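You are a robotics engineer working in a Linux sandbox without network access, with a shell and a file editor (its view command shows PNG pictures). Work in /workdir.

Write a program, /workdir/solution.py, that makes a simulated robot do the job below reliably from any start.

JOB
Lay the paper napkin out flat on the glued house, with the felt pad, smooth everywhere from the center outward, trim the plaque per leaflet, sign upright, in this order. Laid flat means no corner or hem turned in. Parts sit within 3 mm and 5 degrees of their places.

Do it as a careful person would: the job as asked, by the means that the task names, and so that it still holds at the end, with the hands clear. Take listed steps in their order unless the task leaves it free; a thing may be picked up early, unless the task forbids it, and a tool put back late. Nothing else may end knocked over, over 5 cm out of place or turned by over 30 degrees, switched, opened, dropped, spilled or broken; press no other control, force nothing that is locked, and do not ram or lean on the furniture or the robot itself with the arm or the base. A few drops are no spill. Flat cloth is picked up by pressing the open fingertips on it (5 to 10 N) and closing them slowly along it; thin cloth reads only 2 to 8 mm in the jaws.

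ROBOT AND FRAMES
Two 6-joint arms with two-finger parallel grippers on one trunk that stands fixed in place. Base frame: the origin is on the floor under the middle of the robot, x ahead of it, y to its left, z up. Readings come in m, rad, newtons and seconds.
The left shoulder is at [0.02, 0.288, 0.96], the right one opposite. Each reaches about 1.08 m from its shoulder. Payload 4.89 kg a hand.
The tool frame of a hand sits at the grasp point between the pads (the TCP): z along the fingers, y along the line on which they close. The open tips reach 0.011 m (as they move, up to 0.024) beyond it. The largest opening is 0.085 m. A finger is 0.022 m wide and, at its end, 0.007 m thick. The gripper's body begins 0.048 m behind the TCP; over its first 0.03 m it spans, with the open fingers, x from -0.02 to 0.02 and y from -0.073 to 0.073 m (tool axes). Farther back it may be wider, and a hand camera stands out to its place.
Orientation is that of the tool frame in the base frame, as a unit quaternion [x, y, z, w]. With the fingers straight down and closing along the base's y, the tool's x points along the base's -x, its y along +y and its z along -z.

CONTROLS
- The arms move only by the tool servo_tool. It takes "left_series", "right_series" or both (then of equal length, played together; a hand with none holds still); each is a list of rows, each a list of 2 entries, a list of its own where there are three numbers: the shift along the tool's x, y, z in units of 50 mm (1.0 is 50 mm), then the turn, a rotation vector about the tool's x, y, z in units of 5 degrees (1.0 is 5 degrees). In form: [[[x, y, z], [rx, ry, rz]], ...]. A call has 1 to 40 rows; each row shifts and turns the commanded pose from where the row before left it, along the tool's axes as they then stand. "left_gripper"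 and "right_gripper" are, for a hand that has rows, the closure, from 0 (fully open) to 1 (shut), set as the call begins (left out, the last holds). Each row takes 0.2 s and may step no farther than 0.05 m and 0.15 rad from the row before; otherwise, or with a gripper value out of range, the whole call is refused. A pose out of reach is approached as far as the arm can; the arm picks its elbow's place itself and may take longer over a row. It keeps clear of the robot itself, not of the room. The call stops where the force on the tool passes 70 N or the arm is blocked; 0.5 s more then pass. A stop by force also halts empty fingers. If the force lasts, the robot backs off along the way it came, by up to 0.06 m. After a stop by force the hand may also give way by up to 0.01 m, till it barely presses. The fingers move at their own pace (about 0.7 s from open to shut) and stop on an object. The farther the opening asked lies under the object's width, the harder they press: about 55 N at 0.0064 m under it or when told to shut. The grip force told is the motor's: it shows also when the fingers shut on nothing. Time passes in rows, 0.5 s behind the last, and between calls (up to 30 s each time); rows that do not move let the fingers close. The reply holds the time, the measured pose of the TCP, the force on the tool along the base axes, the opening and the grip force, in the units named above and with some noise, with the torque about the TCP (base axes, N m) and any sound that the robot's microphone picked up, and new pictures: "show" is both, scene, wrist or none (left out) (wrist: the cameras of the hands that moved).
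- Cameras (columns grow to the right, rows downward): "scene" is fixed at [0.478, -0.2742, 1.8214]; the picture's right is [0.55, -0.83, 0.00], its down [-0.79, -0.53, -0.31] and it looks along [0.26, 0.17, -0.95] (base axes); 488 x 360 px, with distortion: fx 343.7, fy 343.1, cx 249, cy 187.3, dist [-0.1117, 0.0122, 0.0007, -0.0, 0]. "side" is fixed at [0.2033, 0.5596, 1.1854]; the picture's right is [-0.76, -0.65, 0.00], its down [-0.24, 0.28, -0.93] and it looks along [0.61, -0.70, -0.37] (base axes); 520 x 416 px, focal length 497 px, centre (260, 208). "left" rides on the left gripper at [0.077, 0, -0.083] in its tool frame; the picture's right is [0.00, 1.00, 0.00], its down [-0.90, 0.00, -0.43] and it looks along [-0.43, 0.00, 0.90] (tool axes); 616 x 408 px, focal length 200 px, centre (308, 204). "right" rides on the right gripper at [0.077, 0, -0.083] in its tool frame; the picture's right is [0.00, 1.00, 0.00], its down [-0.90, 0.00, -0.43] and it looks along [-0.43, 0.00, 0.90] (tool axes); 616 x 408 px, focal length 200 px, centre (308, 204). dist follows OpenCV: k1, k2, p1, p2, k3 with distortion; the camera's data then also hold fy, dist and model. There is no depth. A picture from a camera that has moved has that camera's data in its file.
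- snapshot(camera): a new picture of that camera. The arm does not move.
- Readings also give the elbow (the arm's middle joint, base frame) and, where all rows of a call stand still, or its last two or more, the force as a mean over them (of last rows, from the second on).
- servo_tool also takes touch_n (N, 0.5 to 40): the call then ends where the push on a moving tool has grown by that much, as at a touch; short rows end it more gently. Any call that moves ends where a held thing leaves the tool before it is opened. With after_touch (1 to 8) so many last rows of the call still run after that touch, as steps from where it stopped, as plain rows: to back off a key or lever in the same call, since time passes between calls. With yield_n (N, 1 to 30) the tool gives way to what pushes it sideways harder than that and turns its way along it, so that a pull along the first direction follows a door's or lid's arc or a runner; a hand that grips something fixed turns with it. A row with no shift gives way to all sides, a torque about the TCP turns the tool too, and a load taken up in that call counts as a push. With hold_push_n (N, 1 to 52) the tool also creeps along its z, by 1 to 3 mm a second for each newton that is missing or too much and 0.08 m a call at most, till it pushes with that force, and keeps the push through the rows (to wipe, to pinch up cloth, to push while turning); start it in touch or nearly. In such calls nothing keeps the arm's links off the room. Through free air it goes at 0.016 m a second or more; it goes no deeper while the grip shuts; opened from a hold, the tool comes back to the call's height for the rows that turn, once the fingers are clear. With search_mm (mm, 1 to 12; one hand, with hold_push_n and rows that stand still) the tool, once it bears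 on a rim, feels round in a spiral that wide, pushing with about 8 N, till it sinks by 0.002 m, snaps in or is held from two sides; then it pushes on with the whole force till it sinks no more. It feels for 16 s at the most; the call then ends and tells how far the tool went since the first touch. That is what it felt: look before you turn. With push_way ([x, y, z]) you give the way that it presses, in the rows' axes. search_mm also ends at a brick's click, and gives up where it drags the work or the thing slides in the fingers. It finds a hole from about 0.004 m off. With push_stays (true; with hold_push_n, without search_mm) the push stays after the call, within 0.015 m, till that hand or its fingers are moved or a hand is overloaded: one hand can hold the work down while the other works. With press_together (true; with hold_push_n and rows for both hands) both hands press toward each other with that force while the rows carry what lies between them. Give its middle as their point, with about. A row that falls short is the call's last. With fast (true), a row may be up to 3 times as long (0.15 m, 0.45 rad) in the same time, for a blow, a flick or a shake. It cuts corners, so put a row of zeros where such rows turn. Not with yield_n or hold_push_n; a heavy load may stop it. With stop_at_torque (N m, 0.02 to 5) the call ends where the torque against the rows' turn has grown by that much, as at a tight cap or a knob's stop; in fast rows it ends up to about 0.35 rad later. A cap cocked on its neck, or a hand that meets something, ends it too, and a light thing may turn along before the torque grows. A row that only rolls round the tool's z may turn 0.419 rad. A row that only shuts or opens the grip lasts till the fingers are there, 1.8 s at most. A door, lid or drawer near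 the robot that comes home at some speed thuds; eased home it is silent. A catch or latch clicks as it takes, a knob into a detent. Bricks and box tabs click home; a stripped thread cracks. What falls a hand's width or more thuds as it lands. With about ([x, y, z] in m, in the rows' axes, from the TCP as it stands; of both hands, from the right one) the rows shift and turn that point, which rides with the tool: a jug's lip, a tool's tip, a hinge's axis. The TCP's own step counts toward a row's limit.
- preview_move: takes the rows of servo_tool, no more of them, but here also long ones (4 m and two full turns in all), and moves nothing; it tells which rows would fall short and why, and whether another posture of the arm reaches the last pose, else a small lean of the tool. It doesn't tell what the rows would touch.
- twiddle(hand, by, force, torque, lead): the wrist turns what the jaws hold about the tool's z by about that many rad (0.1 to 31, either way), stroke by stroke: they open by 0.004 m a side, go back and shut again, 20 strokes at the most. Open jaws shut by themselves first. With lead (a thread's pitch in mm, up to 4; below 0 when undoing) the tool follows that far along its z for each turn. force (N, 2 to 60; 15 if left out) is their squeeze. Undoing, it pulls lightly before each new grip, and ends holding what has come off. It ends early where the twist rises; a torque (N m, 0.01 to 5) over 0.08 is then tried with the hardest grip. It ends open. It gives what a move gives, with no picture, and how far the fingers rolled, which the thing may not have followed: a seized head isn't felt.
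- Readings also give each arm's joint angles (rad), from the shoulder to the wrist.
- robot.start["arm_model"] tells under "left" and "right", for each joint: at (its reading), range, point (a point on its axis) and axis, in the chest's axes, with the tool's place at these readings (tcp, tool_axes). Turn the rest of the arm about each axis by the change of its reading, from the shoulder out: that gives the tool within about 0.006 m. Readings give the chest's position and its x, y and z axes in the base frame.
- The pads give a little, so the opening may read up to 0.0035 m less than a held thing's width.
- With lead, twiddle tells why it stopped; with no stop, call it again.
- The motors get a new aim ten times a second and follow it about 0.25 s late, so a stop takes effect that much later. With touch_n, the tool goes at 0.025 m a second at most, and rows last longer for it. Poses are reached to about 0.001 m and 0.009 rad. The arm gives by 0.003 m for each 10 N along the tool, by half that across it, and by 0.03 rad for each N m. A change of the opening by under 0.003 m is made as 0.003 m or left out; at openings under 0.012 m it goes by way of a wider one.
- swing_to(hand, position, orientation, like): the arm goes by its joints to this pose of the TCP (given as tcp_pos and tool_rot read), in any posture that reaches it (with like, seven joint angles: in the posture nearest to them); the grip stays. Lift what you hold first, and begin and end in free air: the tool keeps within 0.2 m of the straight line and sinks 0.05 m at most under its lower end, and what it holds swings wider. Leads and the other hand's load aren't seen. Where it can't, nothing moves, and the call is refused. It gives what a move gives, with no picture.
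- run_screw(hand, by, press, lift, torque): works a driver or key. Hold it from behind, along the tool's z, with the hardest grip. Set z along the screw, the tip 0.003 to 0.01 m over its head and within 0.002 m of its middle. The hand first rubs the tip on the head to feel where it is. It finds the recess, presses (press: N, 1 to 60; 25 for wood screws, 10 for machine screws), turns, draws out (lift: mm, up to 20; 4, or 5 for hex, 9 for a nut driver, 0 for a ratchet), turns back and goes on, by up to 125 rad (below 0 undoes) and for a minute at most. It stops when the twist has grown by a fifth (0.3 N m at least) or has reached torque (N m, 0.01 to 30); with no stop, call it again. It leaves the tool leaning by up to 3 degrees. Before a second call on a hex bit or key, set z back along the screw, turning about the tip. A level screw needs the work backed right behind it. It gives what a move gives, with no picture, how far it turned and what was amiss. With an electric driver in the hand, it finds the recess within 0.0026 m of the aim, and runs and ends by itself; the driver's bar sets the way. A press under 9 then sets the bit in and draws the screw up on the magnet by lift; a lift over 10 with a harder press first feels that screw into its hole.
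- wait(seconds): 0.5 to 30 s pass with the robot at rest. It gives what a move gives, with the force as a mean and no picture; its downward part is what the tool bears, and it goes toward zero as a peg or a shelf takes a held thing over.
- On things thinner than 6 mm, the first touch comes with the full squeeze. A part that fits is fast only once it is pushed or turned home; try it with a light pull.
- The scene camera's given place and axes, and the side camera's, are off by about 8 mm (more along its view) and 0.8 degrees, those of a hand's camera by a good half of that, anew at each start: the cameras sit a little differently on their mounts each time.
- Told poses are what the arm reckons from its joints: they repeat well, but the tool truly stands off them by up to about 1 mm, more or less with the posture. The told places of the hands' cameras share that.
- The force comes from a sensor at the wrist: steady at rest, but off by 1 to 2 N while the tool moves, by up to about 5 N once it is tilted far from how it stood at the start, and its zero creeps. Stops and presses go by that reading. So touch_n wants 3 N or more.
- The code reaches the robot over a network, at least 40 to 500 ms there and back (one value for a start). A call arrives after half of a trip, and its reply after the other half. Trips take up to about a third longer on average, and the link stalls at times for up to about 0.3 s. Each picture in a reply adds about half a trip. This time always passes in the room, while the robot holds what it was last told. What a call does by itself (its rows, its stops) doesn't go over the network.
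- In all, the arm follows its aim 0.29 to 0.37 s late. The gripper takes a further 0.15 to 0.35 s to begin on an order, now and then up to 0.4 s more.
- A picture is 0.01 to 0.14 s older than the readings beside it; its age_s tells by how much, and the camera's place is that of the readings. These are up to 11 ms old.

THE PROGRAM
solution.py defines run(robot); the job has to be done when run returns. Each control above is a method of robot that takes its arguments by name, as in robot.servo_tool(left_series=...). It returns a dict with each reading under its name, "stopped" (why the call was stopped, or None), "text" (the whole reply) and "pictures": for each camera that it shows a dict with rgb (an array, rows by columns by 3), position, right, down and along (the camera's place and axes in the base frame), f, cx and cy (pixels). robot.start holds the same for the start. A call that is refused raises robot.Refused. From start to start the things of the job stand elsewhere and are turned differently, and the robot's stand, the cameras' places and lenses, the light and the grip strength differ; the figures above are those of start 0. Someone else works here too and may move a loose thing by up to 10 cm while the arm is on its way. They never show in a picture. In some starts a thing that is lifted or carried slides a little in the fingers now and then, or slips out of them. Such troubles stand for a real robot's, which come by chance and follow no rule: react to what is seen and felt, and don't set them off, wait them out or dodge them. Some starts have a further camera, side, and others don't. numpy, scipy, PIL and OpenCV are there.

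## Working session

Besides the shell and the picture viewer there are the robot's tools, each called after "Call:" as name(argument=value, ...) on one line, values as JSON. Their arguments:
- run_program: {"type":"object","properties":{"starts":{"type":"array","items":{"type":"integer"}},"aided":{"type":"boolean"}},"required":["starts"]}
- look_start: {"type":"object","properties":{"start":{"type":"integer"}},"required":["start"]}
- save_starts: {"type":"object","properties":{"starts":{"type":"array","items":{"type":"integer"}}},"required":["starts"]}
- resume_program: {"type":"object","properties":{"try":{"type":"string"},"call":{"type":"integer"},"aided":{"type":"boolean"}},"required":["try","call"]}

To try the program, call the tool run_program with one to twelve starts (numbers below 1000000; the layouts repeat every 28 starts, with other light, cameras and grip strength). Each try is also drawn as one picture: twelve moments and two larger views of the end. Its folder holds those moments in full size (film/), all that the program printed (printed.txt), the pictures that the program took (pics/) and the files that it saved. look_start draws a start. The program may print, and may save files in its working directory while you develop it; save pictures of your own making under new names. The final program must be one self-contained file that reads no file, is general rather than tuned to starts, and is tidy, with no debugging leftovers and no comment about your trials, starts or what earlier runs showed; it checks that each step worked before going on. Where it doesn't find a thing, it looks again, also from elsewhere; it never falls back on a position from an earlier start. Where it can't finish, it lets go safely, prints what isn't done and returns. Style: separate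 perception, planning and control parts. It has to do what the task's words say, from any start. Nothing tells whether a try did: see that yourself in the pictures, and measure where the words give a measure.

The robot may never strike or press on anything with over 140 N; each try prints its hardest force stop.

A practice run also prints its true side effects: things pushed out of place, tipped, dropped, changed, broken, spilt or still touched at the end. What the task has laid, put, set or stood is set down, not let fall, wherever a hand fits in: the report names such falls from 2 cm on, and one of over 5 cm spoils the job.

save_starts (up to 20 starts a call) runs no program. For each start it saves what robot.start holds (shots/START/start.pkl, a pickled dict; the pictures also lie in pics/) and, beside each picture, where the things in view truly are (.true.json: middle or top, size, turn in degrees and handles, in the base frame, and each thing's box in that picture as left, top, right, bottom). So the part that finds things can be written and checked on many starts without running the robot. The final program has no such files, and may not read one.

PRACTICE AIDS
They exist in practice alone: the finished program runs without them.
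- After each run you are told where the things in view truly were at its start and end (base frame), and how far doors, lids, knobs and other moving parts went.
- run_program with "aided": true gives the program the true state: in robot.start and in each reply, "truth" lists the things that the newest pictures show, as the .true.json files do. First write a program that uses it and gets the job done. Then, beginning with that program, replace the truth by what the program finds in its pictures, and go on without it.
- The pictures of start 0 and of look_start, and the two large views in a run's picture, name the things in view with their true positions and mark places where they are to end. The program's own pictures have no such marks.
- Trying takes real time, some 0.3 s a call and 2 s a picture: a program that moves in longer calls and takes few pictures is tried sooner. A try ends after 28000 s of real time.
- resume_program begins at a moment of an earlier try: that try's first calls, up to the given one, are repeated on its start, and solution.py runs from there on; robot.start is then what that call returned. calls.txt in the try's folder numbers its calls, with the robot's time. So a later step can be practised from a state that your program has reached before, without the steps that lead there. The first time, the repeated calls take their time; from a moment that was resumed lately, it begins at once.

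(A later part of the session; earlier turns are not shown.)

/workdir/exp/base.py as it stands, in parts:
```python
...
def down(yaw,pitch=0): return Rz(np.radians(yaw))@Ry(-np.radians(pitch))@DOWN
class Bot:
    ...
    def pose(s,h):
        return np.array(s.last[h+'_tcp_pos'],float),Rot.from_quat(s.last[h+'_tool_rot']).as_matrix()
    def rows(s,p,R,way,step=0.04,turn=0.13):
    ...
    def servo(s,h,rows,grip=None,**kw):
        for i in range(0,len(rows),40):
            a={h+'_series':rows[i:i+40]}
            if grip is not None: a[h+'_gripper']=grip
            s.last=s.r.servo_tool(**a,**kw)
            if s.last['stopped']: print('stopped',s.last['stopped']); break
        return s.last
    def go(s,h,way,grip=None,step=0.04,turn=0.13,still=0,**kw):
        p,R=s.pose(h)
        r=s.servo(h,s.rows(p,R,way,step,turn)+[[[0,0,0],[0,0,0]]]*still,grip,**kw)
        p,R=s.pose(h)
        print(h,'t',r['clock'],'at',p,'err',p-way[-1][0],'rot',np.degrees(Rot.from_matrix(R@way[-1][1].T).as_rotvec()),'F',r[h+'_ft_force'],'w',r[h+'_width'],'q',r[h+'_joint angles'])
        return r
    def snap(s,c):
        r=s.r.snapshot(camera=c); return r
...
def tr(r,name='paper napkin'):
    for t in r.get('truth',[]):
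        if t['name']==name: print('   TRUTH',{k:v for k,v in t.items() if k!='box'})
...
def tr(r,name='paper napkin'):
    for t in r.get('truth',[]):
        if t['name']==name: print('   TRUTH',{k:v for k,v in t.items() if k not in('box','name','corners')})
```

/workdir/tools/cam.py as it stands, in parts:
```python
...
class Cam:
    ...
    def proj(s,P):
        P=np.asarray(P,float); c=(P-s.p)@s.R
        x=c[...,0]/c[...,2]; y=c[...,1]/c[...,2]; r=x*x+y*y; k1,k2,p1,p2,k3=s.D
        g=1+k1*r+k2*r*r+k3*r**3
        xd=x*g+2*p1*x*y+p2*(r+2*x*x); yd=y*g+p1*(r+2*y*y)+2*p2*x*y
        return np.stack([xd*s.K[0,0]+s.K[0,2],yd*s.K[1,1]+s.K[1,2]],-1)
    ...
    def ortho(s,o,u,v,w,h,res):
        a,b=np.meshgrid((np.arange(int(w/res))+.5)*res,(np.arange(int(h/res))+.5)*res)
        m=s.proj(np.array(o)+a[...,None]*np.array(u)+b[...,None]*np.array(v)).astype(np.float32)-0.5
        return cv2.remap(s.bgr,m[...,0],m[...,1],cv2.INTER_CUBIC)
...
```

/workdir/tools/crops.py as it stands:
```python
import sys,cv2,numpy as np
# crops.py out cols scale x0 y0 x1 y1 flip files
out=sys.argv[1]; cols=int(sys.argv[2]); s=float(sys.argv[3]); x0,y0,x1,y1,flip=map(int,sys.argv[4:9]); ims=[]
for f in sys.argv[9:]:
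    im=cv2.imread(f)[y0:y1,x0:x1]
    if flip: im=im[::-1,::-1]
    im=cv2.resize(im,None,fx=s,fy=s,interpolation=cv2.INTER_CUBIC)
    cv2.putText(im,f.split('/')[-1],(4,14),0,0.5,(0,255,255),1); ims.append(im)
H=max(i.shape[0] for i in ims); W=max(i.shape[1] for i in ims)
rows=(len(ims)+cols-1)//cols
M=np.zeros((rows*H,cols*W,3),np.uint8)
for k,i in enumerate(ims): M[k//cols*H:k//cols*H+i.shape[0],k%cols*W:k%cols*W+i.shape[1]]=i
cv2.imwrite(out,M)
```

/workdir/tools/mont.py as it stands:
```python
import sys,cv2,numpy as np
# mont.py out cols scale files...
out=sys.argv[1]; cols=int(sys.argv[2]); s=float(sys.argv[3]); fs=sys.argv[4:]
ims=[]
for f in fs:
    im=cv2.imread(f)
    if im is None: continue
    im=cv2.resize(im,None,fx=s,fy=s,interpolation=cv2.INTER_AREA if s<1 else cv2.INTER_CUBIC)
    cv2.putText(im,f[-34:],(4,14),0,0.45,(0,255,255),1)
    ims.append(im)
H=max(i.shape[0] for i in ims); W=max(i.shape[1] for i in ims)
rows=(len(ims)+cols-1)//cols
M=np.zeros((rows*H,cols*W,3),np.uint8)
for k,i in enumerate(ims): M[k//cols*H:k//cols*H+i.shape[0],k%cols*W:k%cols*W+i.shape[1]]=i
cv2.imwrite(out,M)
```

```bash
cd /workdir; R=$(ls -d runs/*|tail -1); cut -c1-220 $R/printed.txt | sed 's/ rot .*F/ F/; s/ q .*//'; P=$R/pics; python3 tools/crops.py v/a.png 3 2.5 200 100 420 260 1 $(ls $P/*right.png | tail -n +2); python3 tools/mont.py v/b.png 2 1.3 $(ls $P/*left.png | tail -n +2)
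```

```text
right t 3.5 at [ 0.7994 -0.22    0.8699] err [-0.0006  0.     -0.0001] F [-1.8, -0.3, 0.2] w 0.0851
left t 5.9 at [0.7398 0.1225 0.8196] err [-0.0002  0.0005 -0.0004] F [0.0, -0.2, 0.4] w 0.0189
left t 7.1 at [0.7398 0.122  0.773 ] err [-0.0002  0.      0.    ] F [0.2, -0.3, 0.3] w 0.0189
stopped stopped in row 7 (left hand): the force on the tool changed by as much as was asked; the commanded pose now lies on the row's line, as far along as the tool got
left t 9.0 at [0.7403 0.1213 0.7651] err [ 0.0003 -0.0007  0.0151] F [0.3, -0.5, 0.9] w 0.0189
0.89 0.007 [0.741, 0.1215, 0.7652] [0.1, -1.5, 6.7] 0.0
1.0 0.0015 [0.7413, 0.1214, 0.765] [-0.5, 0.2, 6.5] 37.5
left t 16.3 at [0.7389 0.1223 0.8565] err [-0.0011  0.0003 -0.0035] F [-0.2, -0.4, -0.4] w 0.0015
   TRUTH {'centre': [0.73, 0.12, 0.823], 'top_z': 0.844, 'own_corners': [[0.661, 0.16, 0.814], [0.668, 0.078, 0.805], [0.763, 0.084, 0.803], [0.77, 0.161, 0.809]], 'lies_open': 0.81}
left t 19.4 at [ 0.8131 -0.078   0.8588] err [ 0.0001 -0.0003 -0.0012] F [-0.4, 0.7, 0.6] w 0.0015
   TRUTH {'centre': [0.805, -0.08, 0.824], 'top_z': 0.846, 'own_corners': [[0.737, -0.039, 0.814], [0.741, -0.12, 0.807], [0.836, -0.117, 0.806], [0.845, -0.041, 0.811]], 'lies_open': 0.78}
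left t 21.0 at [ 0.8135 -0.0778  0.8296] err [ 0.0005 -0.0001 -0.0004] F [0.0, 0.1, 0.4] w 0.0015
   TRUTH {'centre': [0.805, -0.08, 0.796], 'top_z': 0.817, 'own_corners': [[0.737, -0.039, 0.784], [0.741, -0.122, 0.781], [0.836, -0.119, 0.78], [0.845, -0.041, 0.781]], 'lies_open': 0.79}
left t 22.4 at [ 0.8128 -0.0782  0.8154] err [-0.0002 -0.0005  0.0004] F [-0.1, 0.1, 0.5] w 0.0015
   TRUTH {'centre': [0.804, -0.08, 0.787], 'top_z': 0.806, 'own_corners': [[0.736, -0.035, 0.778], [0.74, -0.127, 0.779], [0.834, -0.126, 0.778], [0.845, -0.037, 0.778]], 'lies_open': 0.9}
stopped stopped in row 9 (left hand): the force on the tool changed by as much as was asked; the commanded pose now lies on the row's line, as far along as the tool got
left t 25.1 at [ 0.8126 -0.0776  0.8028] err [-0.0004  0.0001  0.0128] F [-0.1, -0.4, 1.5] w 0.0015
   TRUTH {'centre': [0.804, -0.08, 0.782], 'top_z': 0.801, 'own_corners': [[0.737, -0.032, 0.778], [0.742, -0.131, 0.781], [0.832, -0.127, 0.785], [0.845, -0.035, 0.78]], 'lies_open': 0.92}
   TRUTH {'centre': [0.804, -0.079, 0.782], 'top_z': 0.799, 'own_corners': [[0.737, -0.028, 0.778], [0.74, -0.132, 0.784], [0.836, -0.129, 0.784], [0.845, -0.03, 0.781]], 'lies_open': 1.0}
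   TRUTH {'centre': [0.804, -0.078, 0.781], 'top_z': 0.793, 'own_corners': [[0.738, -0.024, 0.781], [0.737, -0.13, 0.781], [0.838, -0.131, 0.779], [0.846, -0.028, 0.786]], 'lies_open': 1.0}
   TRUTH {'centre': [0.804, -0.076, 0.782], 'top_z': 0.796, 'own_corners': [[0.737, -0.022, 0.785], [0.737, -0.128, 0.783], [0.838, -0.127, 0.779], [0.846, -0.025, 0.789]], 'lies_open': 0.98}
left t 34.7 at [ 0.813  -0.0775  0.877 ] err [-0.      0.0002 -0.003 ] F [0.1, 0.1, -0.2] w 0.0255
   TRUTH {'centre': [0.804, -0.075, 0.78], 'top_z': 0.793, 'own_corners': [[0.737, -0.021, 0.778], [0.737, -0.128, 0.78], [0.837, -0.127, 0.778], [0.846, -0.024, 0.779]], 'lies_open': 1.0}
left t 36.7 at [ 0.824  -0.0773  0.8775] err [-0.029   0.0004 -0.0025] F [0.0, 0.1, 0.1] w 0.0851
   TRUTH {'centre': [0.804, -0.075, 0.78], 'top_z': 0.793, 'own_corners': [[0.737, -0.021, 0.778], [0.737, -0.128, 0.78], [0.837, -0.127, 0.778], [0.846, -0.024, 0.779]], 'lies_open': 1.0}
left t 39.1 at [ 0.7717 -0.0772  0.8307] err [-0.0013  0.0005  0.0007] F [0.5, 0.1, 0.4] w 0.0
stopped stopped in row 17 (left hand): the force on the tool changed by as much as was asked; the commanded pose now lies on the row's line, as far along as the tool got
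left t 43.1 at [ 0.7736 -0.0774  0.8029] err [0.0006 0.0003 0.0129] F [0.1, -0.2, 1.1] w 0.0
   TRUTH {'centre': [0.804, -0.075, 0.781], 'top_z': 0.794, 'own_corners': [[0.737, -0.02, 0.778], [0.737, -0.128, 0.785], [0.837, -0.127, 0.778], [0.846, -0.024, 0.778]], 'lies_open': 1.0}
[-0.4, -1.4, 3.9]
   TRUTH {'centre': [0.806, -0.056, 0.781], 'top_z': 0.794, 'own_corners': [[0.74, -0.001, 0.775], [0.739, -0.108, 0.785], [0.838, -0.108, 0.778], [0.848, -0.005, 0.778]], 'lies_open': 1.0}
left t 47.6 at [ 0.7722 -0.0574  0.8785] err [-0.0008  0.0003 -0.0015] F [0.4, 0.2, 0.0] w 0.0
left t 49.0 at [ 0.8277 -0.0712  0.8793] err [-0.0253  0.0065 -0.0007] F [-0.6, 0.0, 0.2] w 0.0847
   TRUTH {'centre': [0.805, -0.055, 0.78], 'top_z': 0.793, 'own_corners': [[0.74, 0.0, 0.777], [0.738, -0.108, 0.782], [0.838, -0.108, 0.778], [0.848, -0.005, 0.779]], 'lies_open': 1.0}
```

View /workdir/v/a.png

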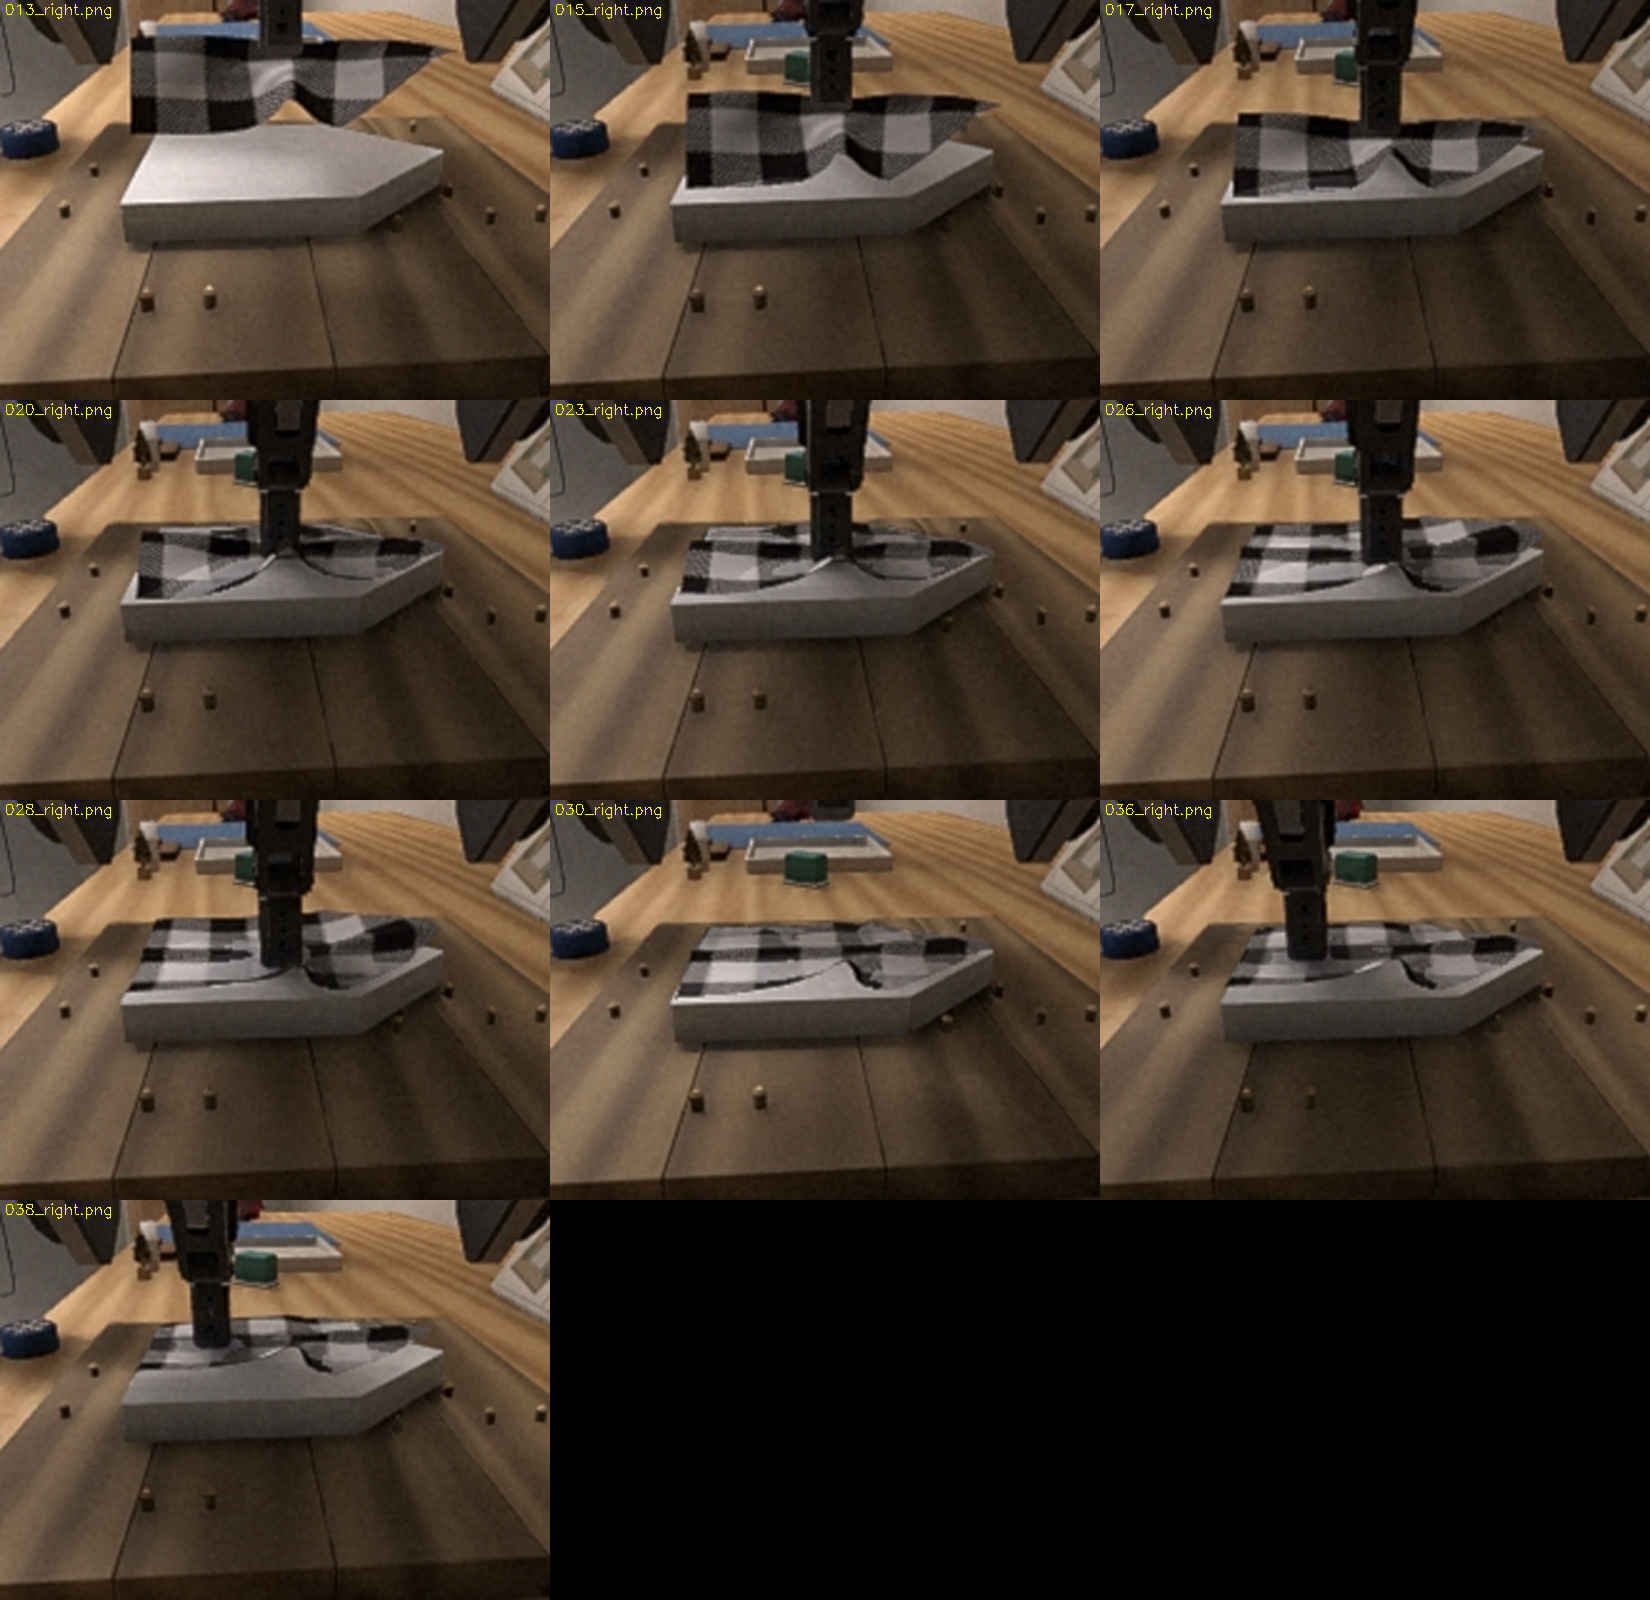

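View /workdir/v/b.png

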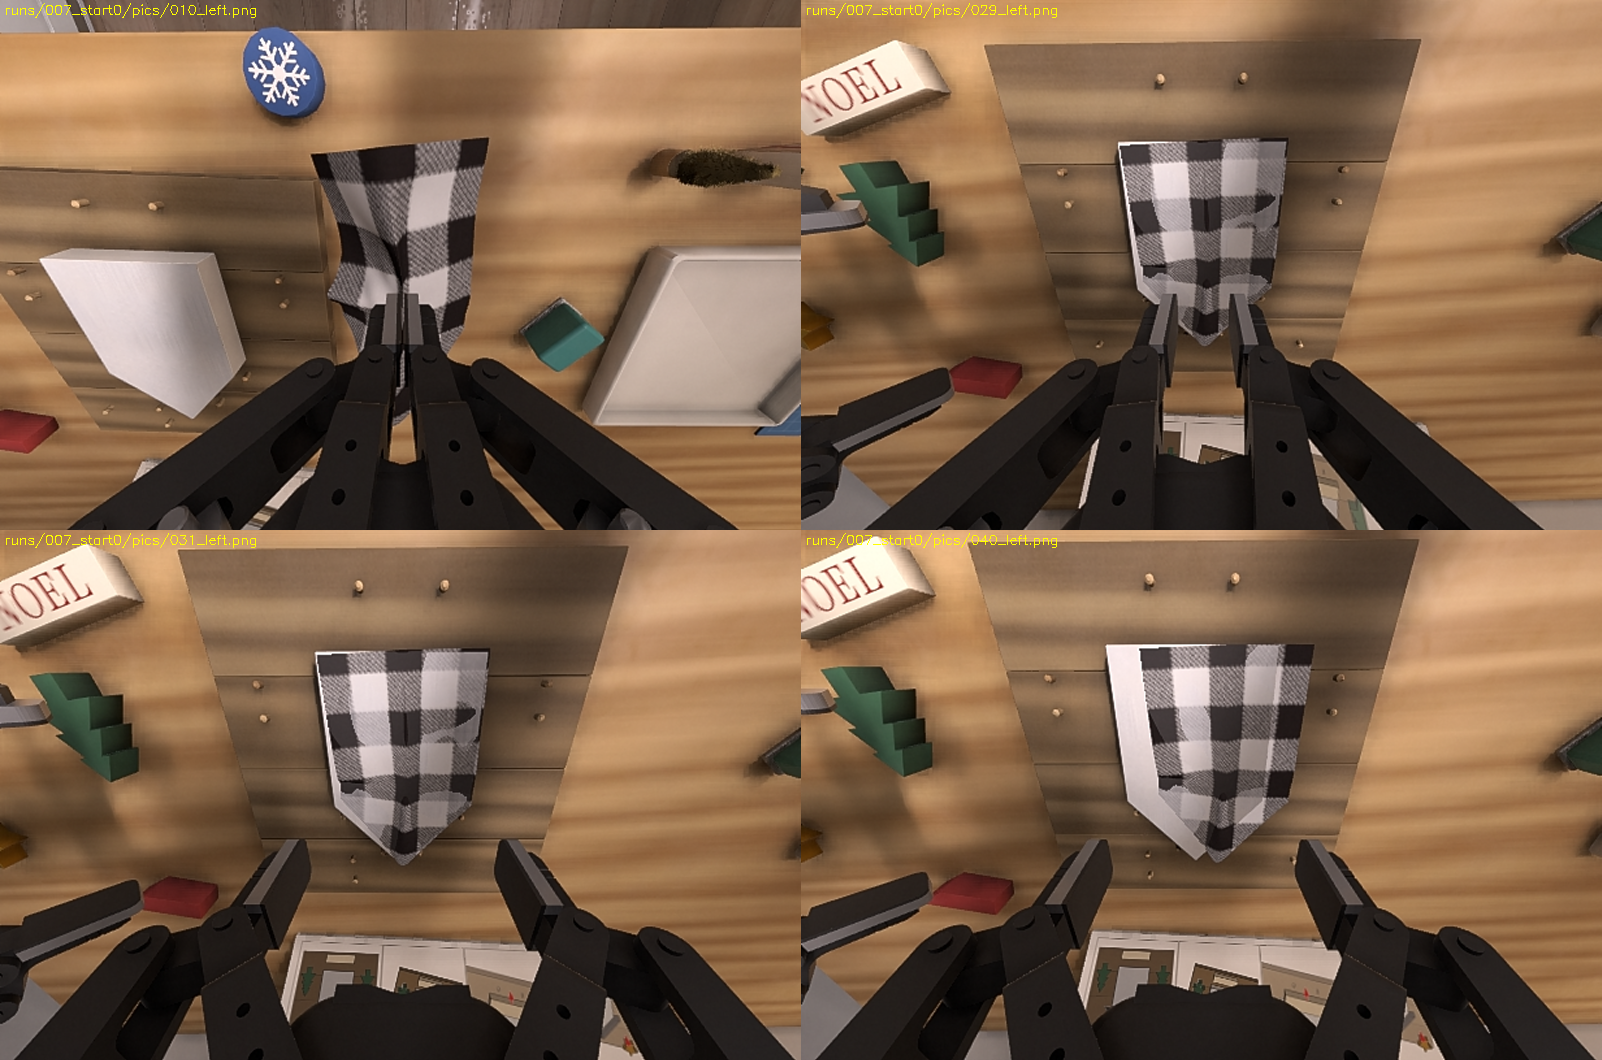

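```bash
cd /workdir; cat > tools/cal0.py <<'E'
import sys; sys.path.insert(0,'tools')
from cam import *
from scipy.spatial.transform import Rotation as Rot
from scipy.optimize import least_squares
from scipy.ndimage import map_coordinates, gaussian_filter1d
P='runs/004_start0/pics/'
cams=[Cam(P+f'{n:03d}_right.png') for n in (10,11,13,14,16,19)]
for c in cams: c.p0,c.R0=c.p.copy(),c.R.copy(); c.g=cv2.cvtColor(c.bgr,cv2.COLOR_BGR2GRAY).astype(np.float32)
H=np.array([(-54,-84),(54,-84),(54,24),(0,84),(-54,24)])/1e3
def apply(x):
    for c in cams: c.p=c.p0+c.R0@x[:3]; c.R=c.R0@Rot.from_rotvec(x[3:6]).as_matrix()
def W(x,q,z=0.778):
    a=x[8]; return np.c_[q@np.array([[np.cos(a),np.sin(a)],[-np.sin(a),np.cos(a)]])+x[6:8],np.full(len(q),z)]
x=np.r_[np.zeros(6),0.821,-0.078,np.radians(-92),0]
for rng in (14,8,4,3):
    apply(x); obs=[]
    for c in cams:
        Q=[];N=[];U=[]
        for i in range(5):
            a,b=H[i],H[(i+1)%5]; A,B=W(x,np.array([a,b]))
            if np.cross(B-A,c.p-A)[2]<0: continue
            q=a+np.linspace(.08,.92,25)[:,None]*(b-a); uv=c.proj(W(x,q))
            d=uv[-1]-uv[0]; n=np.array([d[1],-d[0]])/np.linalg.norm(d)
            if n@(uv[0]-c.proj(W(x,np.zeros((1,2))))[0])<0:n=-n
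            t=np.arange(-rng,rng+.01,.1); S=uv[:,None]+t[:,None]*n
            g=-np.gradient(gaussian_filter1d(map_coordinates(c.g,[S[...,1]-.5,S[...,0]-.5],order=3),6,axis=1),axis=1)
            Q+=list(q);N+=[n]*25;U+=list(uv+t[g.argmax(1)][:,None]*n)
        obs.append((np.array(Q),np.array(N),np.array(U)))
    def res(x):
        apply(x); return np.concatenate([((c.proj(W(x,Q*(1+x[9])))-U)*N).sum(1) for c,(Q,N,U) in zip(cams,obs)]+[x[:3]/0.02,x[3:6]/0.02,[x[9]/0.001]])
    x=least_squares(res,x,loss='soft_l1',f_scale=.5,x_scale=1e-3).x; r=res(x)
    print(x[:3]*1e3,np.degrees(x[3:6]),x[6:8],np.degrees(x[8]),x[9],np.median(abs(r)),r.std())
apply(x)
a=x[8]; u=np.array([np.cos(a),np.sin(a),0]); v=np.array([np.sin(a),-np.cos(a),0])
def orth(z): return [c.ortho(np.r_[x[6:8],z]-.145*u-.15*v,u,v,.29,.3,.00025) for c in cams]
cv2.imwrite('v/a.png',np.hstack([np.median(orth(z),0).astype(np.uint8) for z in (0.758,0.765)]))
E
python3 tools/cal0.py
```

```text
[ 2.6627  3.3873 -5.0277] [-0.0919 -0.2503  0.3127] [ 0.8213 -0.0774] -92.11087867741746 -2.7075507696317625e-05 0.12157871415353905 0.18316819653630614
[ 2.7395  3.4051 -5.0463] [-0.0859 -0.2627  0.3124] [ 0.8213 -0.0774] -92.1201003247473 -3.000173624551415e-05 0.11626121159653699 0.18301596522847094
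[ 2.6991  3.4162 -5.0427] [-0.0832 -0.2494  0.2836] [ 0.8213 -0.0774] -92.09038763925875 -2.863973507813416e-05 0.1032495496509413 0.18259073459187874
[ 2.6869  3.4183 -5.0432] [-0.0826 -0.2457  0.2777] [ 0.8213 -0.0774] -92.08112489919043 -2.8611212470344667e-05 0.10221662840750392 0.18211361016504304
```

View /workdir/v/a.png

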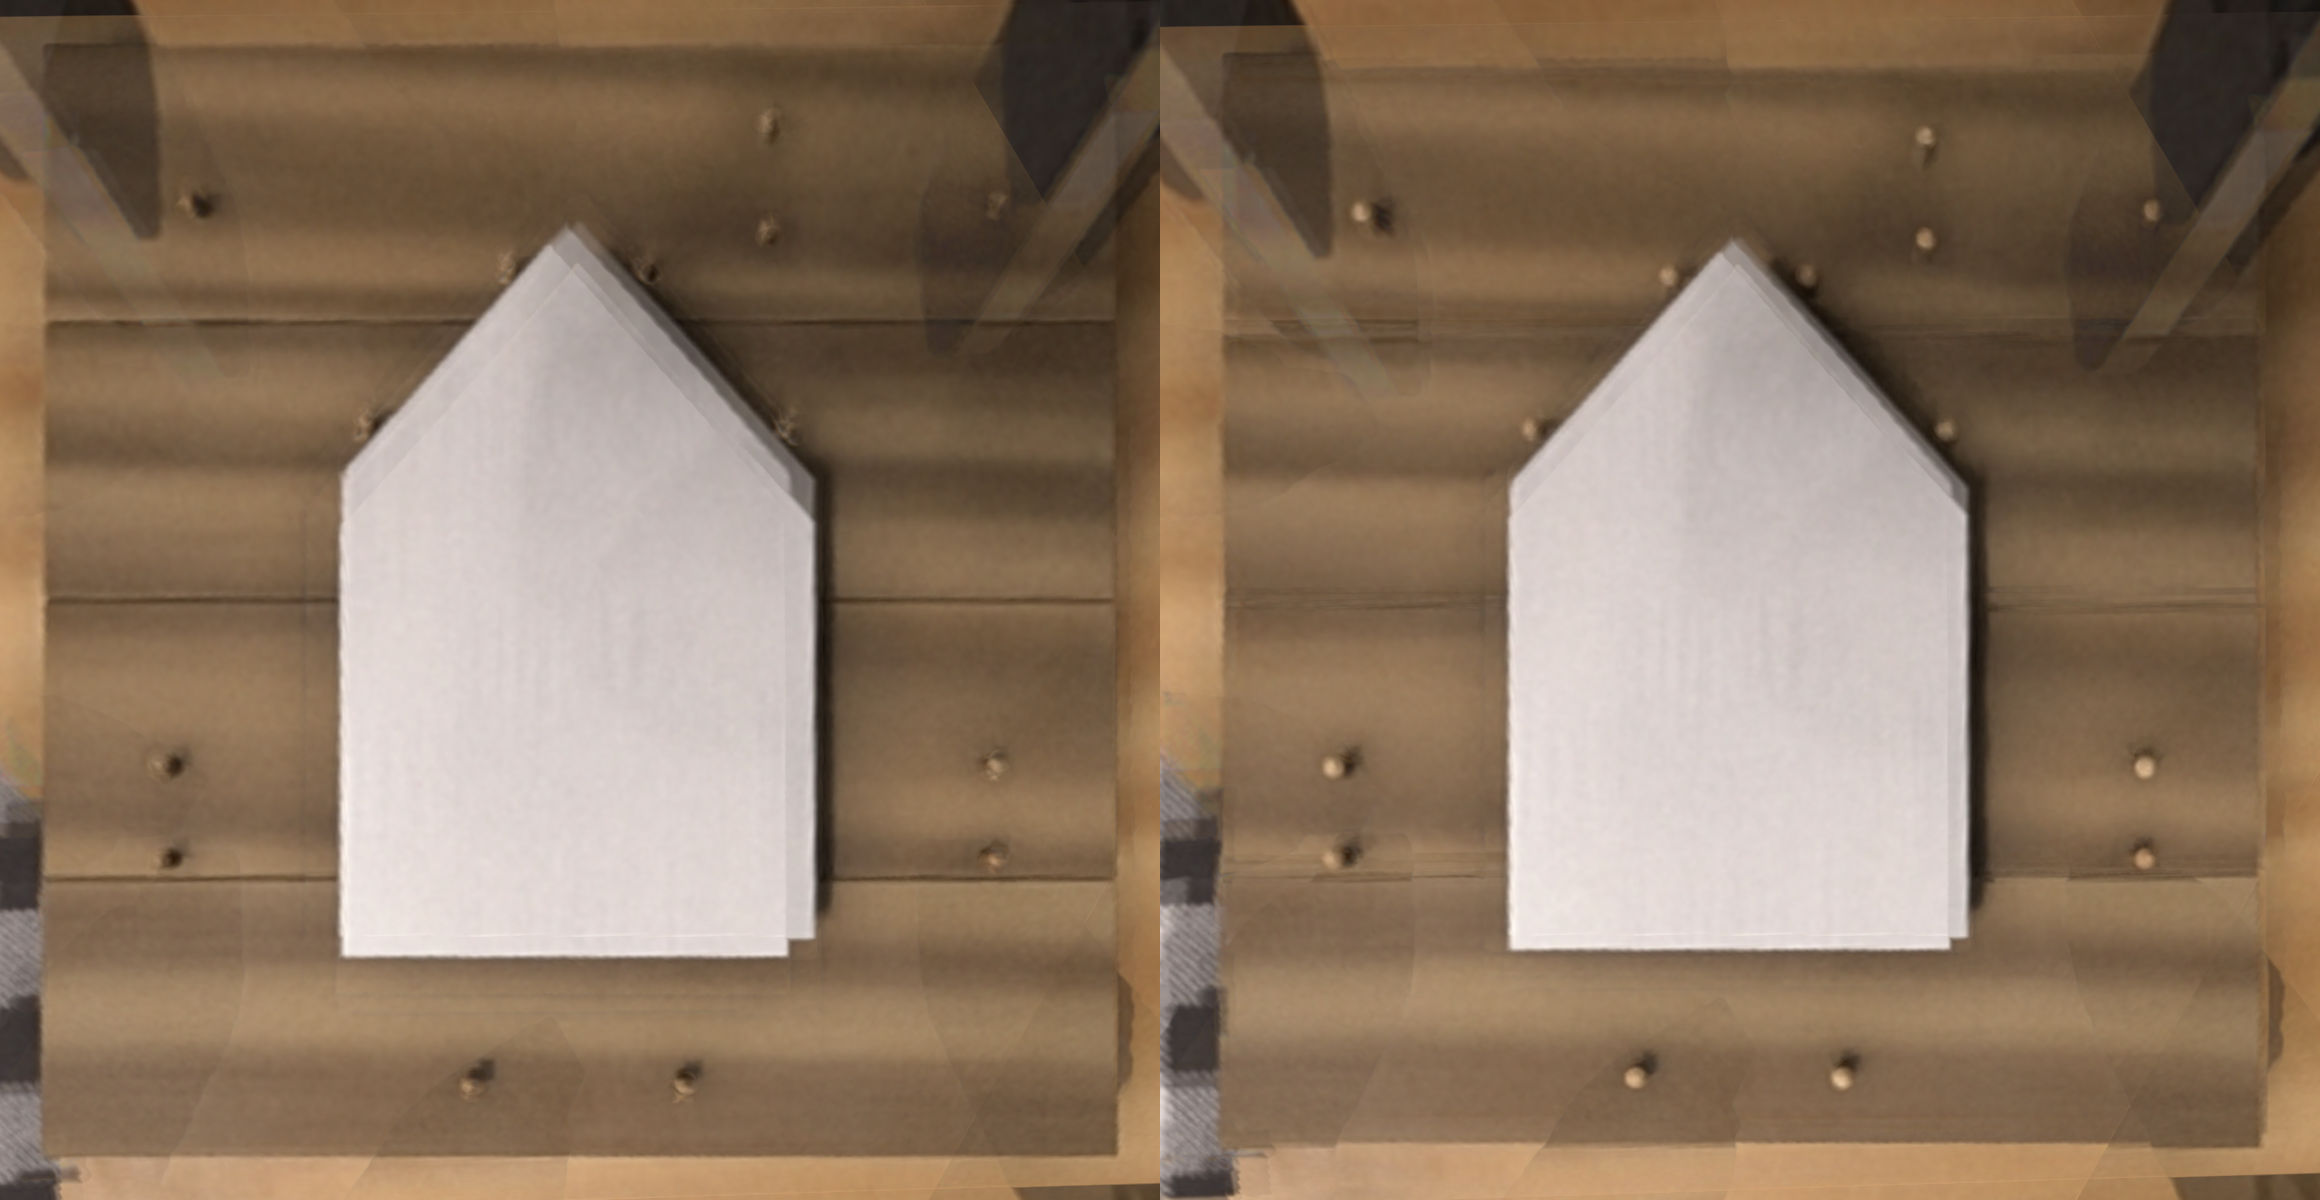

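```bash
cd /workdir; cat >> exp/base.py <<'E'
def rot2(a): a=np.radians(a); return np.array([[np.cos(a),-np.sin(a)],[np.sin(a),np.cos(a)]])
def quiet(b,h,way,**kw):
    p,R=b.pose(h); step=kw.pop('step',0.04)
    a={h+'_series':b.rows(p,R,way,step)}
    b.last=b.r.servo_tool(**a,**kw); return b.last
def st(b,h,tag=''):
    r=b.last; print(tag,r['clock'],r[h+'_tcp_pos'],'F',r[h+'_ft_force'],'T',r[h+'_wrist_torque'],'w',r[h+'_width'],r[h+'_finger_force'],r['stopped'],[l for l in r['text'].split('\n') if 'sound' in l or 'click' in l or 'heard' in l])
E
cat > exp/e5.py <<'E'
def run(robot):
    b=Bot(robot); h='right'
    b.go('left',[([0.55,0.35,1.0],down(0))])
    PL=np.array([0.8213,-0.0774]); A=-92.1
    def pick(xy,yaw,g=0.5):
        b.go(h,[([*xy,0.85],down(yaw))],grip=g)
        b.go(h,[([*xy,0.774],down(yaw))],step=0.02,still=2,show='wrist')
        b.servo(h,[Z]*4,grip=1); st(b,h,'grip')
        b.go(h,[([*xy,0.84],down(yaw))],step=0.02,show='wrist')
    def probe(xy,yaw,offs):
        for o in offs:
            q=xy+rot2(A)@np.array(o)/1e3
            quiet(b,h,[([*q,0.803],down(yaw))]); 
            quiet(b,h,[([*q,0.785],down(yaw))],step=0.0015,touch_n=4); st(b,h,str(o))
            p,R=b.pose(h); quiet(b,h,[([p[0],p[1],0.803],down(yaw))])
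    # sign
    pick([0.696,-0.305],103)
    q=PL+rot2(A)@np.array([0,-0.120]); yaw=A
    b.go(h,[([0.696,-0.305,0.84],down(0)),([*q,0.84],down(yaw))])
    probe(q,yaw,[(0,0),(0,1),(0,2),(0,3),(0,-1),(0,-2),(0,-3),(1,0),(2,0),(3,0),(-1,0),(-2,0),(-3,0),(0,-8)])
    quiet(b,h,[([*q,0.803],down(yaw))])
    quiet(b,h,[([*q,0.785],down(yaw))],step=0.0015,touch_n=4); st(b,h)
    for N in (5,10,20,30):
        b.servo(h,[Z]*6,hold_push_n=N); st(b,h,N)
    print(b.last['text'])
    p,R=b.pose(h)
    for k in range(1,5):
        quiet(b,h,[(p+[0,0,0.001*k],R)]); st(b,h,'pull')
    tr(b.snap('right'),'noel sign')
    quiet(b,h,[(p,R)],step=0.001)
    b.servo(h,[Z]*4,grip=0.5)
    b.go(h,[([*q,0.86],down(yaw))],show='wrist'); tr(b.last,'noel sign')
E
cat exp/base.py exp/e5.py > solution.py
```

```text
(no output)
```

Call:
run_program(starts=[0], aided=true)

```text
start 0: the program ran to its end; ended at 91 s after 62 calls; force stops 0; side effects: none; picture: runs/008_start0/film.png
truly, at the start (base frame, m): paper napkin middle [0.732, 0.122, 0.741], its own corners [[0.664, 0.176, 0.74], [0.664, 0.068, 0.74], [0.772, 0.068, 0.74], [0.772, 0.176, 0.741]], 100% lying open; glued house top [0.809, -0.078, 0.778], turned -92.0 degrees; felt pad middle [0.817, 0.26, 0.759], turned 142.0 degrees; plaque middle [0.821, -0.078, 0.759], turned -92.0 degrees; roof slat middle [0.624, -0.313, 0.756], turned -74.0 degrees; roof slat middle [0.675, -0.582, 0.756], turned -158.0 degrees; chimney middle [0.959, -0.334, 0.755], turned -16.0 degrees; flat tree middle [0.78, -0.322, 0.753], turned -85.0 degrees; flat tree middle [0.745, -0.435, 0.753], turned 5.0 degrees; star middle [0.889, -0.495, 0.75], turned -143.0 degrees; snowflake disc middle [0.628, 0.052, 0.75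], turned 174.0 degrees; noel sign middle [0.696, -0.305, 0.75], turned 103.0 degrees; gold tree middle [0.677, 0.307, 0.772], turned -180.0 degrees; tiny house middle [0.677, 0.375, 0.773], turned -84.0 degrees
truly, at the end (base frame, m): paper napkin middle [0.732, 0.122, 0.741], its own corners [[0.664, 0.176, 0.74], [0.664, 0.068, 0.74], [0.772, 0.068, 0.74], [0.772, 0.176, 0.741]], 100% lying open; glued house top [0.809, -0.078, 0.778], turned -92.0 degrees; felt pad middle [0.817, 0.26, 0.759], turned 142.0 degrees; plaque middle [0.821, -0.078, 0.759], turned -92.0 degrees; roof slat middle [0.624, -0.313, 0.756], turned -74.0 degrees; roof slat middle [0.675, -0.582, 0.756], turned -158.0 degrees; chimney middle [0.959, -0.334, 0.755], turned -16.0 degrees; flat tree middle [0.78, -0.322, 0.753], turned -85.0 degrees; flat tree middle [0.745, -0.435, 0.753], turned 5.0 degrees; star middle [0.889, -0.495, 0.75], turned -143.0 degrees; snowflake disc middle [0.628, 0.052, 0.75], turned 174.0 degrees; noel sign middle [0.702, -0.073, 0.768], turned -92.0 degrees; tiny house middle [0.677, 0.375, 0.773], turned -84.0 degrees; gold tree middle [0.677, 0.307, 0.772], turned -180.0 degrees; favor base middle [0.675, 0.48, 0.753], turned -90.0 degrees; white tray middle [0.84, 0.425, 0.751], turned -90.0 degrees
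and): the force on the tool changed by as much as was asked; the commanded pose now lies on the row's line, as far along as the tool got []
 73.9 [0.7015, -0.0736, 0.7985] F [-0.5, 0.0, 0.7] T [-0.1, -0.08, -0.02] w 0.0259 54.1 stopped in row 6 (right hand): the force on the tool changed by as much as was asked; the commanded pose now lies on the row's line, as far along as the tool got []
5 75.9 [0.7015, -0.0735, 0.7983] F [-1.2, -0.9, 4.4] T [-0.17, -0.05, -0.03] w 0.0259 54.7 None []
10 77.9 [0.7014, -0.0736, 0.7914] F [-2.1, -1.9, 8.7] T [0.24, -0.09, 0.05] w 0.0259 55.0 None []
20 79.9 [0.7015, -0.0736, 0.7914] F [-4.5, -2.6, 18.6] T [-0.11, 0.07, -0.08] w 0.0259 54.9 None []
30 81.9 [0.7015, -0.0736, 0.7913] F [-6.9, -6.5, 29.6] T [-0.01, 0.18, -0.02] w 0.0259 55.3 None []
clock: 81.9
left_tcp_pos: [0.5494, 0.3498, 1.0008]
left_tool_rot: [-0.001, 1.0, 0.0, 0.001]
left_ft_force: [0.2, -0.1, 0.1]
left_mean force: [-0.05, -0.14, 0.03]
left_wrist_torque: [0.04, 0.02, 0.0]
left_width: 0.0851
left_finger_force: 0.1
left_joint angles: [-0.133, 0.026, 0.0, 1.918, 1.944, 1.571, -0.131]
left_elbow: [0.0719, 0.4149, 1.385]
right_tcp_pos: [0.7015, -0.0736, 0.7913]
right_tool_rot: [0.72, 0.694, 0.003, -0.001]
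right_ft_force: [-6.9, -6.5, 29.6]
right_mean force: [-6.83, -5.85, 28.51]
right_wrist_torque: [-0.01, 0.18, -0.02]
right_width: 0.0259
right_finger_force: 55.3
right_joint angles: [0.309, 0.78, 0.0, 1.417, 2.201, 1.567, 1.916]
right_elbow: [0.3421, -0.3219, 1.262]
right joints allow a turn about the tool's z of: [1.047, -4.887]
chest position: [-0.0007, -0.0, 0.96]
chest axes: [[1.0, 0.0, 0.0008], [0.0, 1.0, 0.0001], [-0.0008, -0.0001, 1.0]]
pull 82.8 [0.7015, -0.0736, 0.7913] F [-6.7, -6.2, 27.9] T [0.0, 0.07, 0.01] w 0.0259 54.7 None []
pull 83.8 [0.7015, -0.0735, 0.7913] F [-6.0, -3.3, 22.6] T [-0.12, 0.0, -0.04] w 0.0259 54.9 None []
pull 84.8 [0.7016, -0.0735, 0.7912] F [-5.2, -2.9, 18.4] T [0.09, 0.3, -0.03] w 0.0259 54.5 None []
pull 85.8 [0.7016, -0.0735, 0.7912] F [-1.0, -1.2, 7.8] T [0.1, 0.06, 0.0] w 0.0259 54.7 None []
   TRUTH {'centre': [0.702, -0.073, 0.768], 'size': [0.1, 0.026, 0.02], 'yaw': -92.0, 'tilt': 0, 'foot_top_z': [0.758, 0.778]}
right t 90.6 at [ 0.7007 -0.0726  0.8559] err [-0.0007  0.0004 -0.0041] rot [-0.0855 -0.2416 -0.0068] F [-0.9, 0.2, -0.7] w 0.0429 q [0.312, 0.695, 0.0, 1.379, 2.077, 1.574, 1.92]
   TRUTH {'centre': [0.702, -0.073, 0.768], 'size': [0.1, 0.026, 0.02], 'yaw': -92.0, 'tilt': 0, 'foot_top_z': [0.758, 0.778]}
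```

```bash
cd /workdir; R=$(ls -d runs/*|tail -1); cut -c1-220 $R/printed.txt | sed 's/ rot .*F/ F/; s/ q .*//'; P=$R/pics; python3 tools/mont.py v/b.png 2 1.3 $(ls $P/*right.png | tail -n +2)
```

```text
left t 1.9 at [0.5499 0.3504 1.0002] err [-0.0001  0.0004  0.0002] F [0.2, -0.5, 0.3] w 0.0851
right t 5.5 at [ 0.6959 -0.3049  0.8495] err [-0.0001  0.0001 -0.0005] F [-0.6, -0.2, -0.1] w 0.0425
right t 7.5 at [ 0.6962 -0.305   0.7734] err [ 0.0002  0.     -0.0006] F [0.0, -0.2, 0.4] w 0.0425
grip 9.8 [0.6962, -0.305, 0.7736] F [-0.1, -0.4, 0.7] T [0.04, -0.04, -0.02] w 0.0259 54.7 None []
right t 11.4 at [ 0.6957 -0.3049  0.8409] err [-0.0003  0.0001  0.0009] F [0.0, 0.4, -0.5] w 0.0259
right t 17.7 at [ 0.7012 -0.0726  0.8386] err [-0.0002  0.0004 -0.0014] F [-0.8, 0.0, 0.3] w 0.0259
(0, 0) 20.6 [0.7015, -0.0733, 0.7987] F [-0.6, -0.3, 0.3] T [0.02, -0.05, -0.01] w 0.0259 54.5 stopped in row 6 (right hand): the force on the tool changed by as much as was asked; the commanded pose now lies on the row'
(0, 1) 24.4 [0.7024, -0.073, 0.799] F [-0.4, 0.4, 0.6] T [-0.09, -0.02, 0.02] w 0.0259 54.7 stopped in row 6 (right hand): the force on the tool changed by as much as was asked; the commanded pose now lies on the row's l
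(0, 2) 28.0 [0.7039, -0.0733, 0.7996] F [-0.8, 0.1, 0.9] T [-0.02, -0.11, 0.01] w 0.0259 54.8 stopped in row 5 (right hand): the force on the tool changed by as much as was asked; the commanded pose now lies on the row's
(0, 3) 31.8 [0.7041, -0.0733, 0.7997] F [-0.7, 0.0, 0.5] T [0.03, -0.12, 0.02] w 0.0259 54.9 stopped in row 6 (right hand): the force on the tool changed by as much as was asked; the commanded pose now lies on the row's 
(0, -1) 35.7 [0.7004, -0.0734, 0.7983] F [-0.5, 0.0, -0.7] T [0.0, -0.05, -0.02] w 0.0259 54.8 stopped in row 7 (right hand): the force on the tool changed by as much as was asked; the commanded pose now lies on the row'
(0, -2) 39.7 [0.7, -0.0729, 0.7986] F [-0.4, 0.5, -0.2] T [-0.1, -0.17, 0.01] w 0.0259 54.5 stopped in row 7 (right hand): the force on the tool changed by as much as was asked; the commanded pose now lies on the row's l
(0, -3) 43.5 [0.6983, -0.0722, 0.7998] F [-0.3, -0.2, 1.0] T [0.01, -0.04, 0.02] w 0.0259 54.7 stopped in row 6 (right hand): the force on the tool changed by as much as was asked; the commanded pose now lies on the row'
(1, 0) 47.4 [0.7014, -0.0736, 0.7983] F [-0.2, 0.6, 0.0] T [-0.1, 0.02, -0.02] w 0.0259 54.6 stopped in row 7 (right hand): the force on the tool changed by as much as was asked; the commanded pose now lies on the row's 
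(2, 0) 51.3 [0.7016, -0.0747, 0.7983] F [-0.2, 0.9, 0.3] T [-0.05, -0.04, -0.01] w 0.0259 54.6 stopped in row 6 (right hand): the force on the tool changed by as much as was asked; the commanded pose now lies on the row'
(3, 0) 55.1 [0.7018, -0.0758, 0.7995] F [-0.4, 0.3, 0.5] T [-0.02, -0.06, 0.0] w 0.0259 54.6 stopped in row 6 (right hand): the force on the tool changed by as much as was asked; the commanded pose now lies on the row's 
(-1, 0) 58.9 [0.7015, -0.072, 0.7996] F [-0.5, -0.1, 0.3] T [0.01, -0.1, 0.01] w 0.0259 55.0 stopped in row 6 (right hand): the force on the tool changed by as much as was asked; the commanded pose now lies on the row's 
(-2, 0) 62.6 [0.7011, -0.0709, 0.7997] F [-0.6, 0.1, 0.4] T [-0.04, -0.07, -0.01] w 0.0259 54.8 stopped in row 6 (right hand): the force on the tool changed by as much as was asked; the commanded pose now lies on the row
(-3, 0) 66.4 [0.7015, -0.0694, 0.7996] F [-0.6, 0.3, 0.8] T [-0.03, -0.1, -0.01] w 0.0259 54.4 stopped in row 6 (right hand): the force on the tool changed by as much as was asked; the commanded pose now lies on the row'
(0, -8) 70.2 [0.6932, -0.0727, 0.7999] F [-1.2, 0.4, 0.5] T [-0.08, -0.15, 0.0] w 0.0259 54.2 stopped in row 6 (right hand): the force on the tool changed by as much as was asked; the commanded pose now lies on the row's
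 73.9 [0.7015, -0.0736, 0.7985] F [-0.5, 0.0, 0.7] T [-0.1, -0.08, -0.02] w 0.0259 54.1 stopped in row 6 (right hand): the force on the tool changed by as much as was asked; the commanded pose now lies on the row's line,
5 75.9 [0.7015, -0.0735, 0.7983] F [-1.2, -0.9, 4.4] T [-0.17, -0.05, -0.03] w 0.0259 54.7 None []
10 77.9 [0.7014, -0.0736, 0.7914] F [-2.1, -1.9, 8.7] T [0.24, -0.09, 0.05] w 0.0259 55.0 None []
20 79.9 [0.7015, -0.0736, 0.7914] F [-4.5, -2.6, 18.6] T [-0.11, 0.07, -0.08] w 0.0259 54.9 None []
30 81.9 [0.7015, -0.0736, 0.7913] F [-6.9, -6.5, 29.6] T [-0.01, 0.18, -0.02] w 0.0259 55.3 None []
clock: 81.9
left_tcp_pos: [0.5494, 0.3498, 1.0008]
left_tool_rot: [-0.001, 1.0, 0.0, 0.001]
left_ft_force: [0.2, -0.1, 0.1]
left_mean force: [-0.05, -0.14, 0.03]
left_wrist_torque: [0.04, 0.02, 0.0]
left_width: 0.0851
left_finger_force: 0.1
left_joint angles: [-0.133, 0.026, 0.0, 1.918, 1.944, 1.571, -0.131]
left_elbow: [0.0719, 0.4149, 1.385]
right_tcp_pos: [0.7015, -0.0736, 0.7913]
right_tool_rot: [0.72, 0.694, 0.003, -0.001]
right_ft_force: [-6.9, -6.5, 29.6]
right_mean force: [-6.83, -5.85, 28.51]
right_wrist_torque: [-0.01, 0.18, -0.02]
right_width: 0.0259
right_finger_force: 55.3
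right_joint angles: [0.309, 0.78, 0.0, 1.417, 2.201, 1.567, 1.916]
right_elbow: [0.3421, -0.3219, 1.262]
right joints allow a turn about the tool's z of: [1.047, -4.887]
chest position: [-0.0007, -0.0, 0.96]
chest axes: [[1.0, 0.0, 0.0008], [0.0, 1.0, 0.0001], [-0.0008, -0.0001, 1.0]]
pull 82.8 [0.7015, -0.0736, 0.7913] F [-6.7, -6.2, 27.9] T [0.0, 0.07, 0.01] w 0.0259 54.7 None []
pull 83.8 [0.7015, -0.0735, 0.7913] F [-6.0, -3.3, 22.6] T [-0.12, 0.0, -0.04] w 0.0259 54.9 None []
pull 84.8 [0.7016, -0.0735, 0.7912] F [-5.2, -2.9, 18.4] T [0.09, 0.3, -0.03] w 0.0259 54.5 None []
pull 85.8 [0.7016, -0.0735, 0.7912] F [-1.0, -1.2, 7.8] T [0.1, 0.06, 0.0] w 0.0259 54.7 None []
   TRUTH {'centre': [0.702, -0.073, 0.768], 'size': [0.1, 0.026, 0.02], 'yaw': -92.0, 'tilt': 0, 'foot_top_z': [0.758, 0.778]}
right t 90.6 at [ 0.7007 -0.0726  0.8559] err [-0.0007  0.0004 -0.0041] F [-0.9, 0.2, -0.7] w 0.0429
   TRUTH {'centre': [0.702, -0.073, 0.768], 'size': [0.1, 0.026, 0.02], 'yaw': -92.0, 'tilt': 0, 'foot_top_z': [0.758, 0.778]}
```

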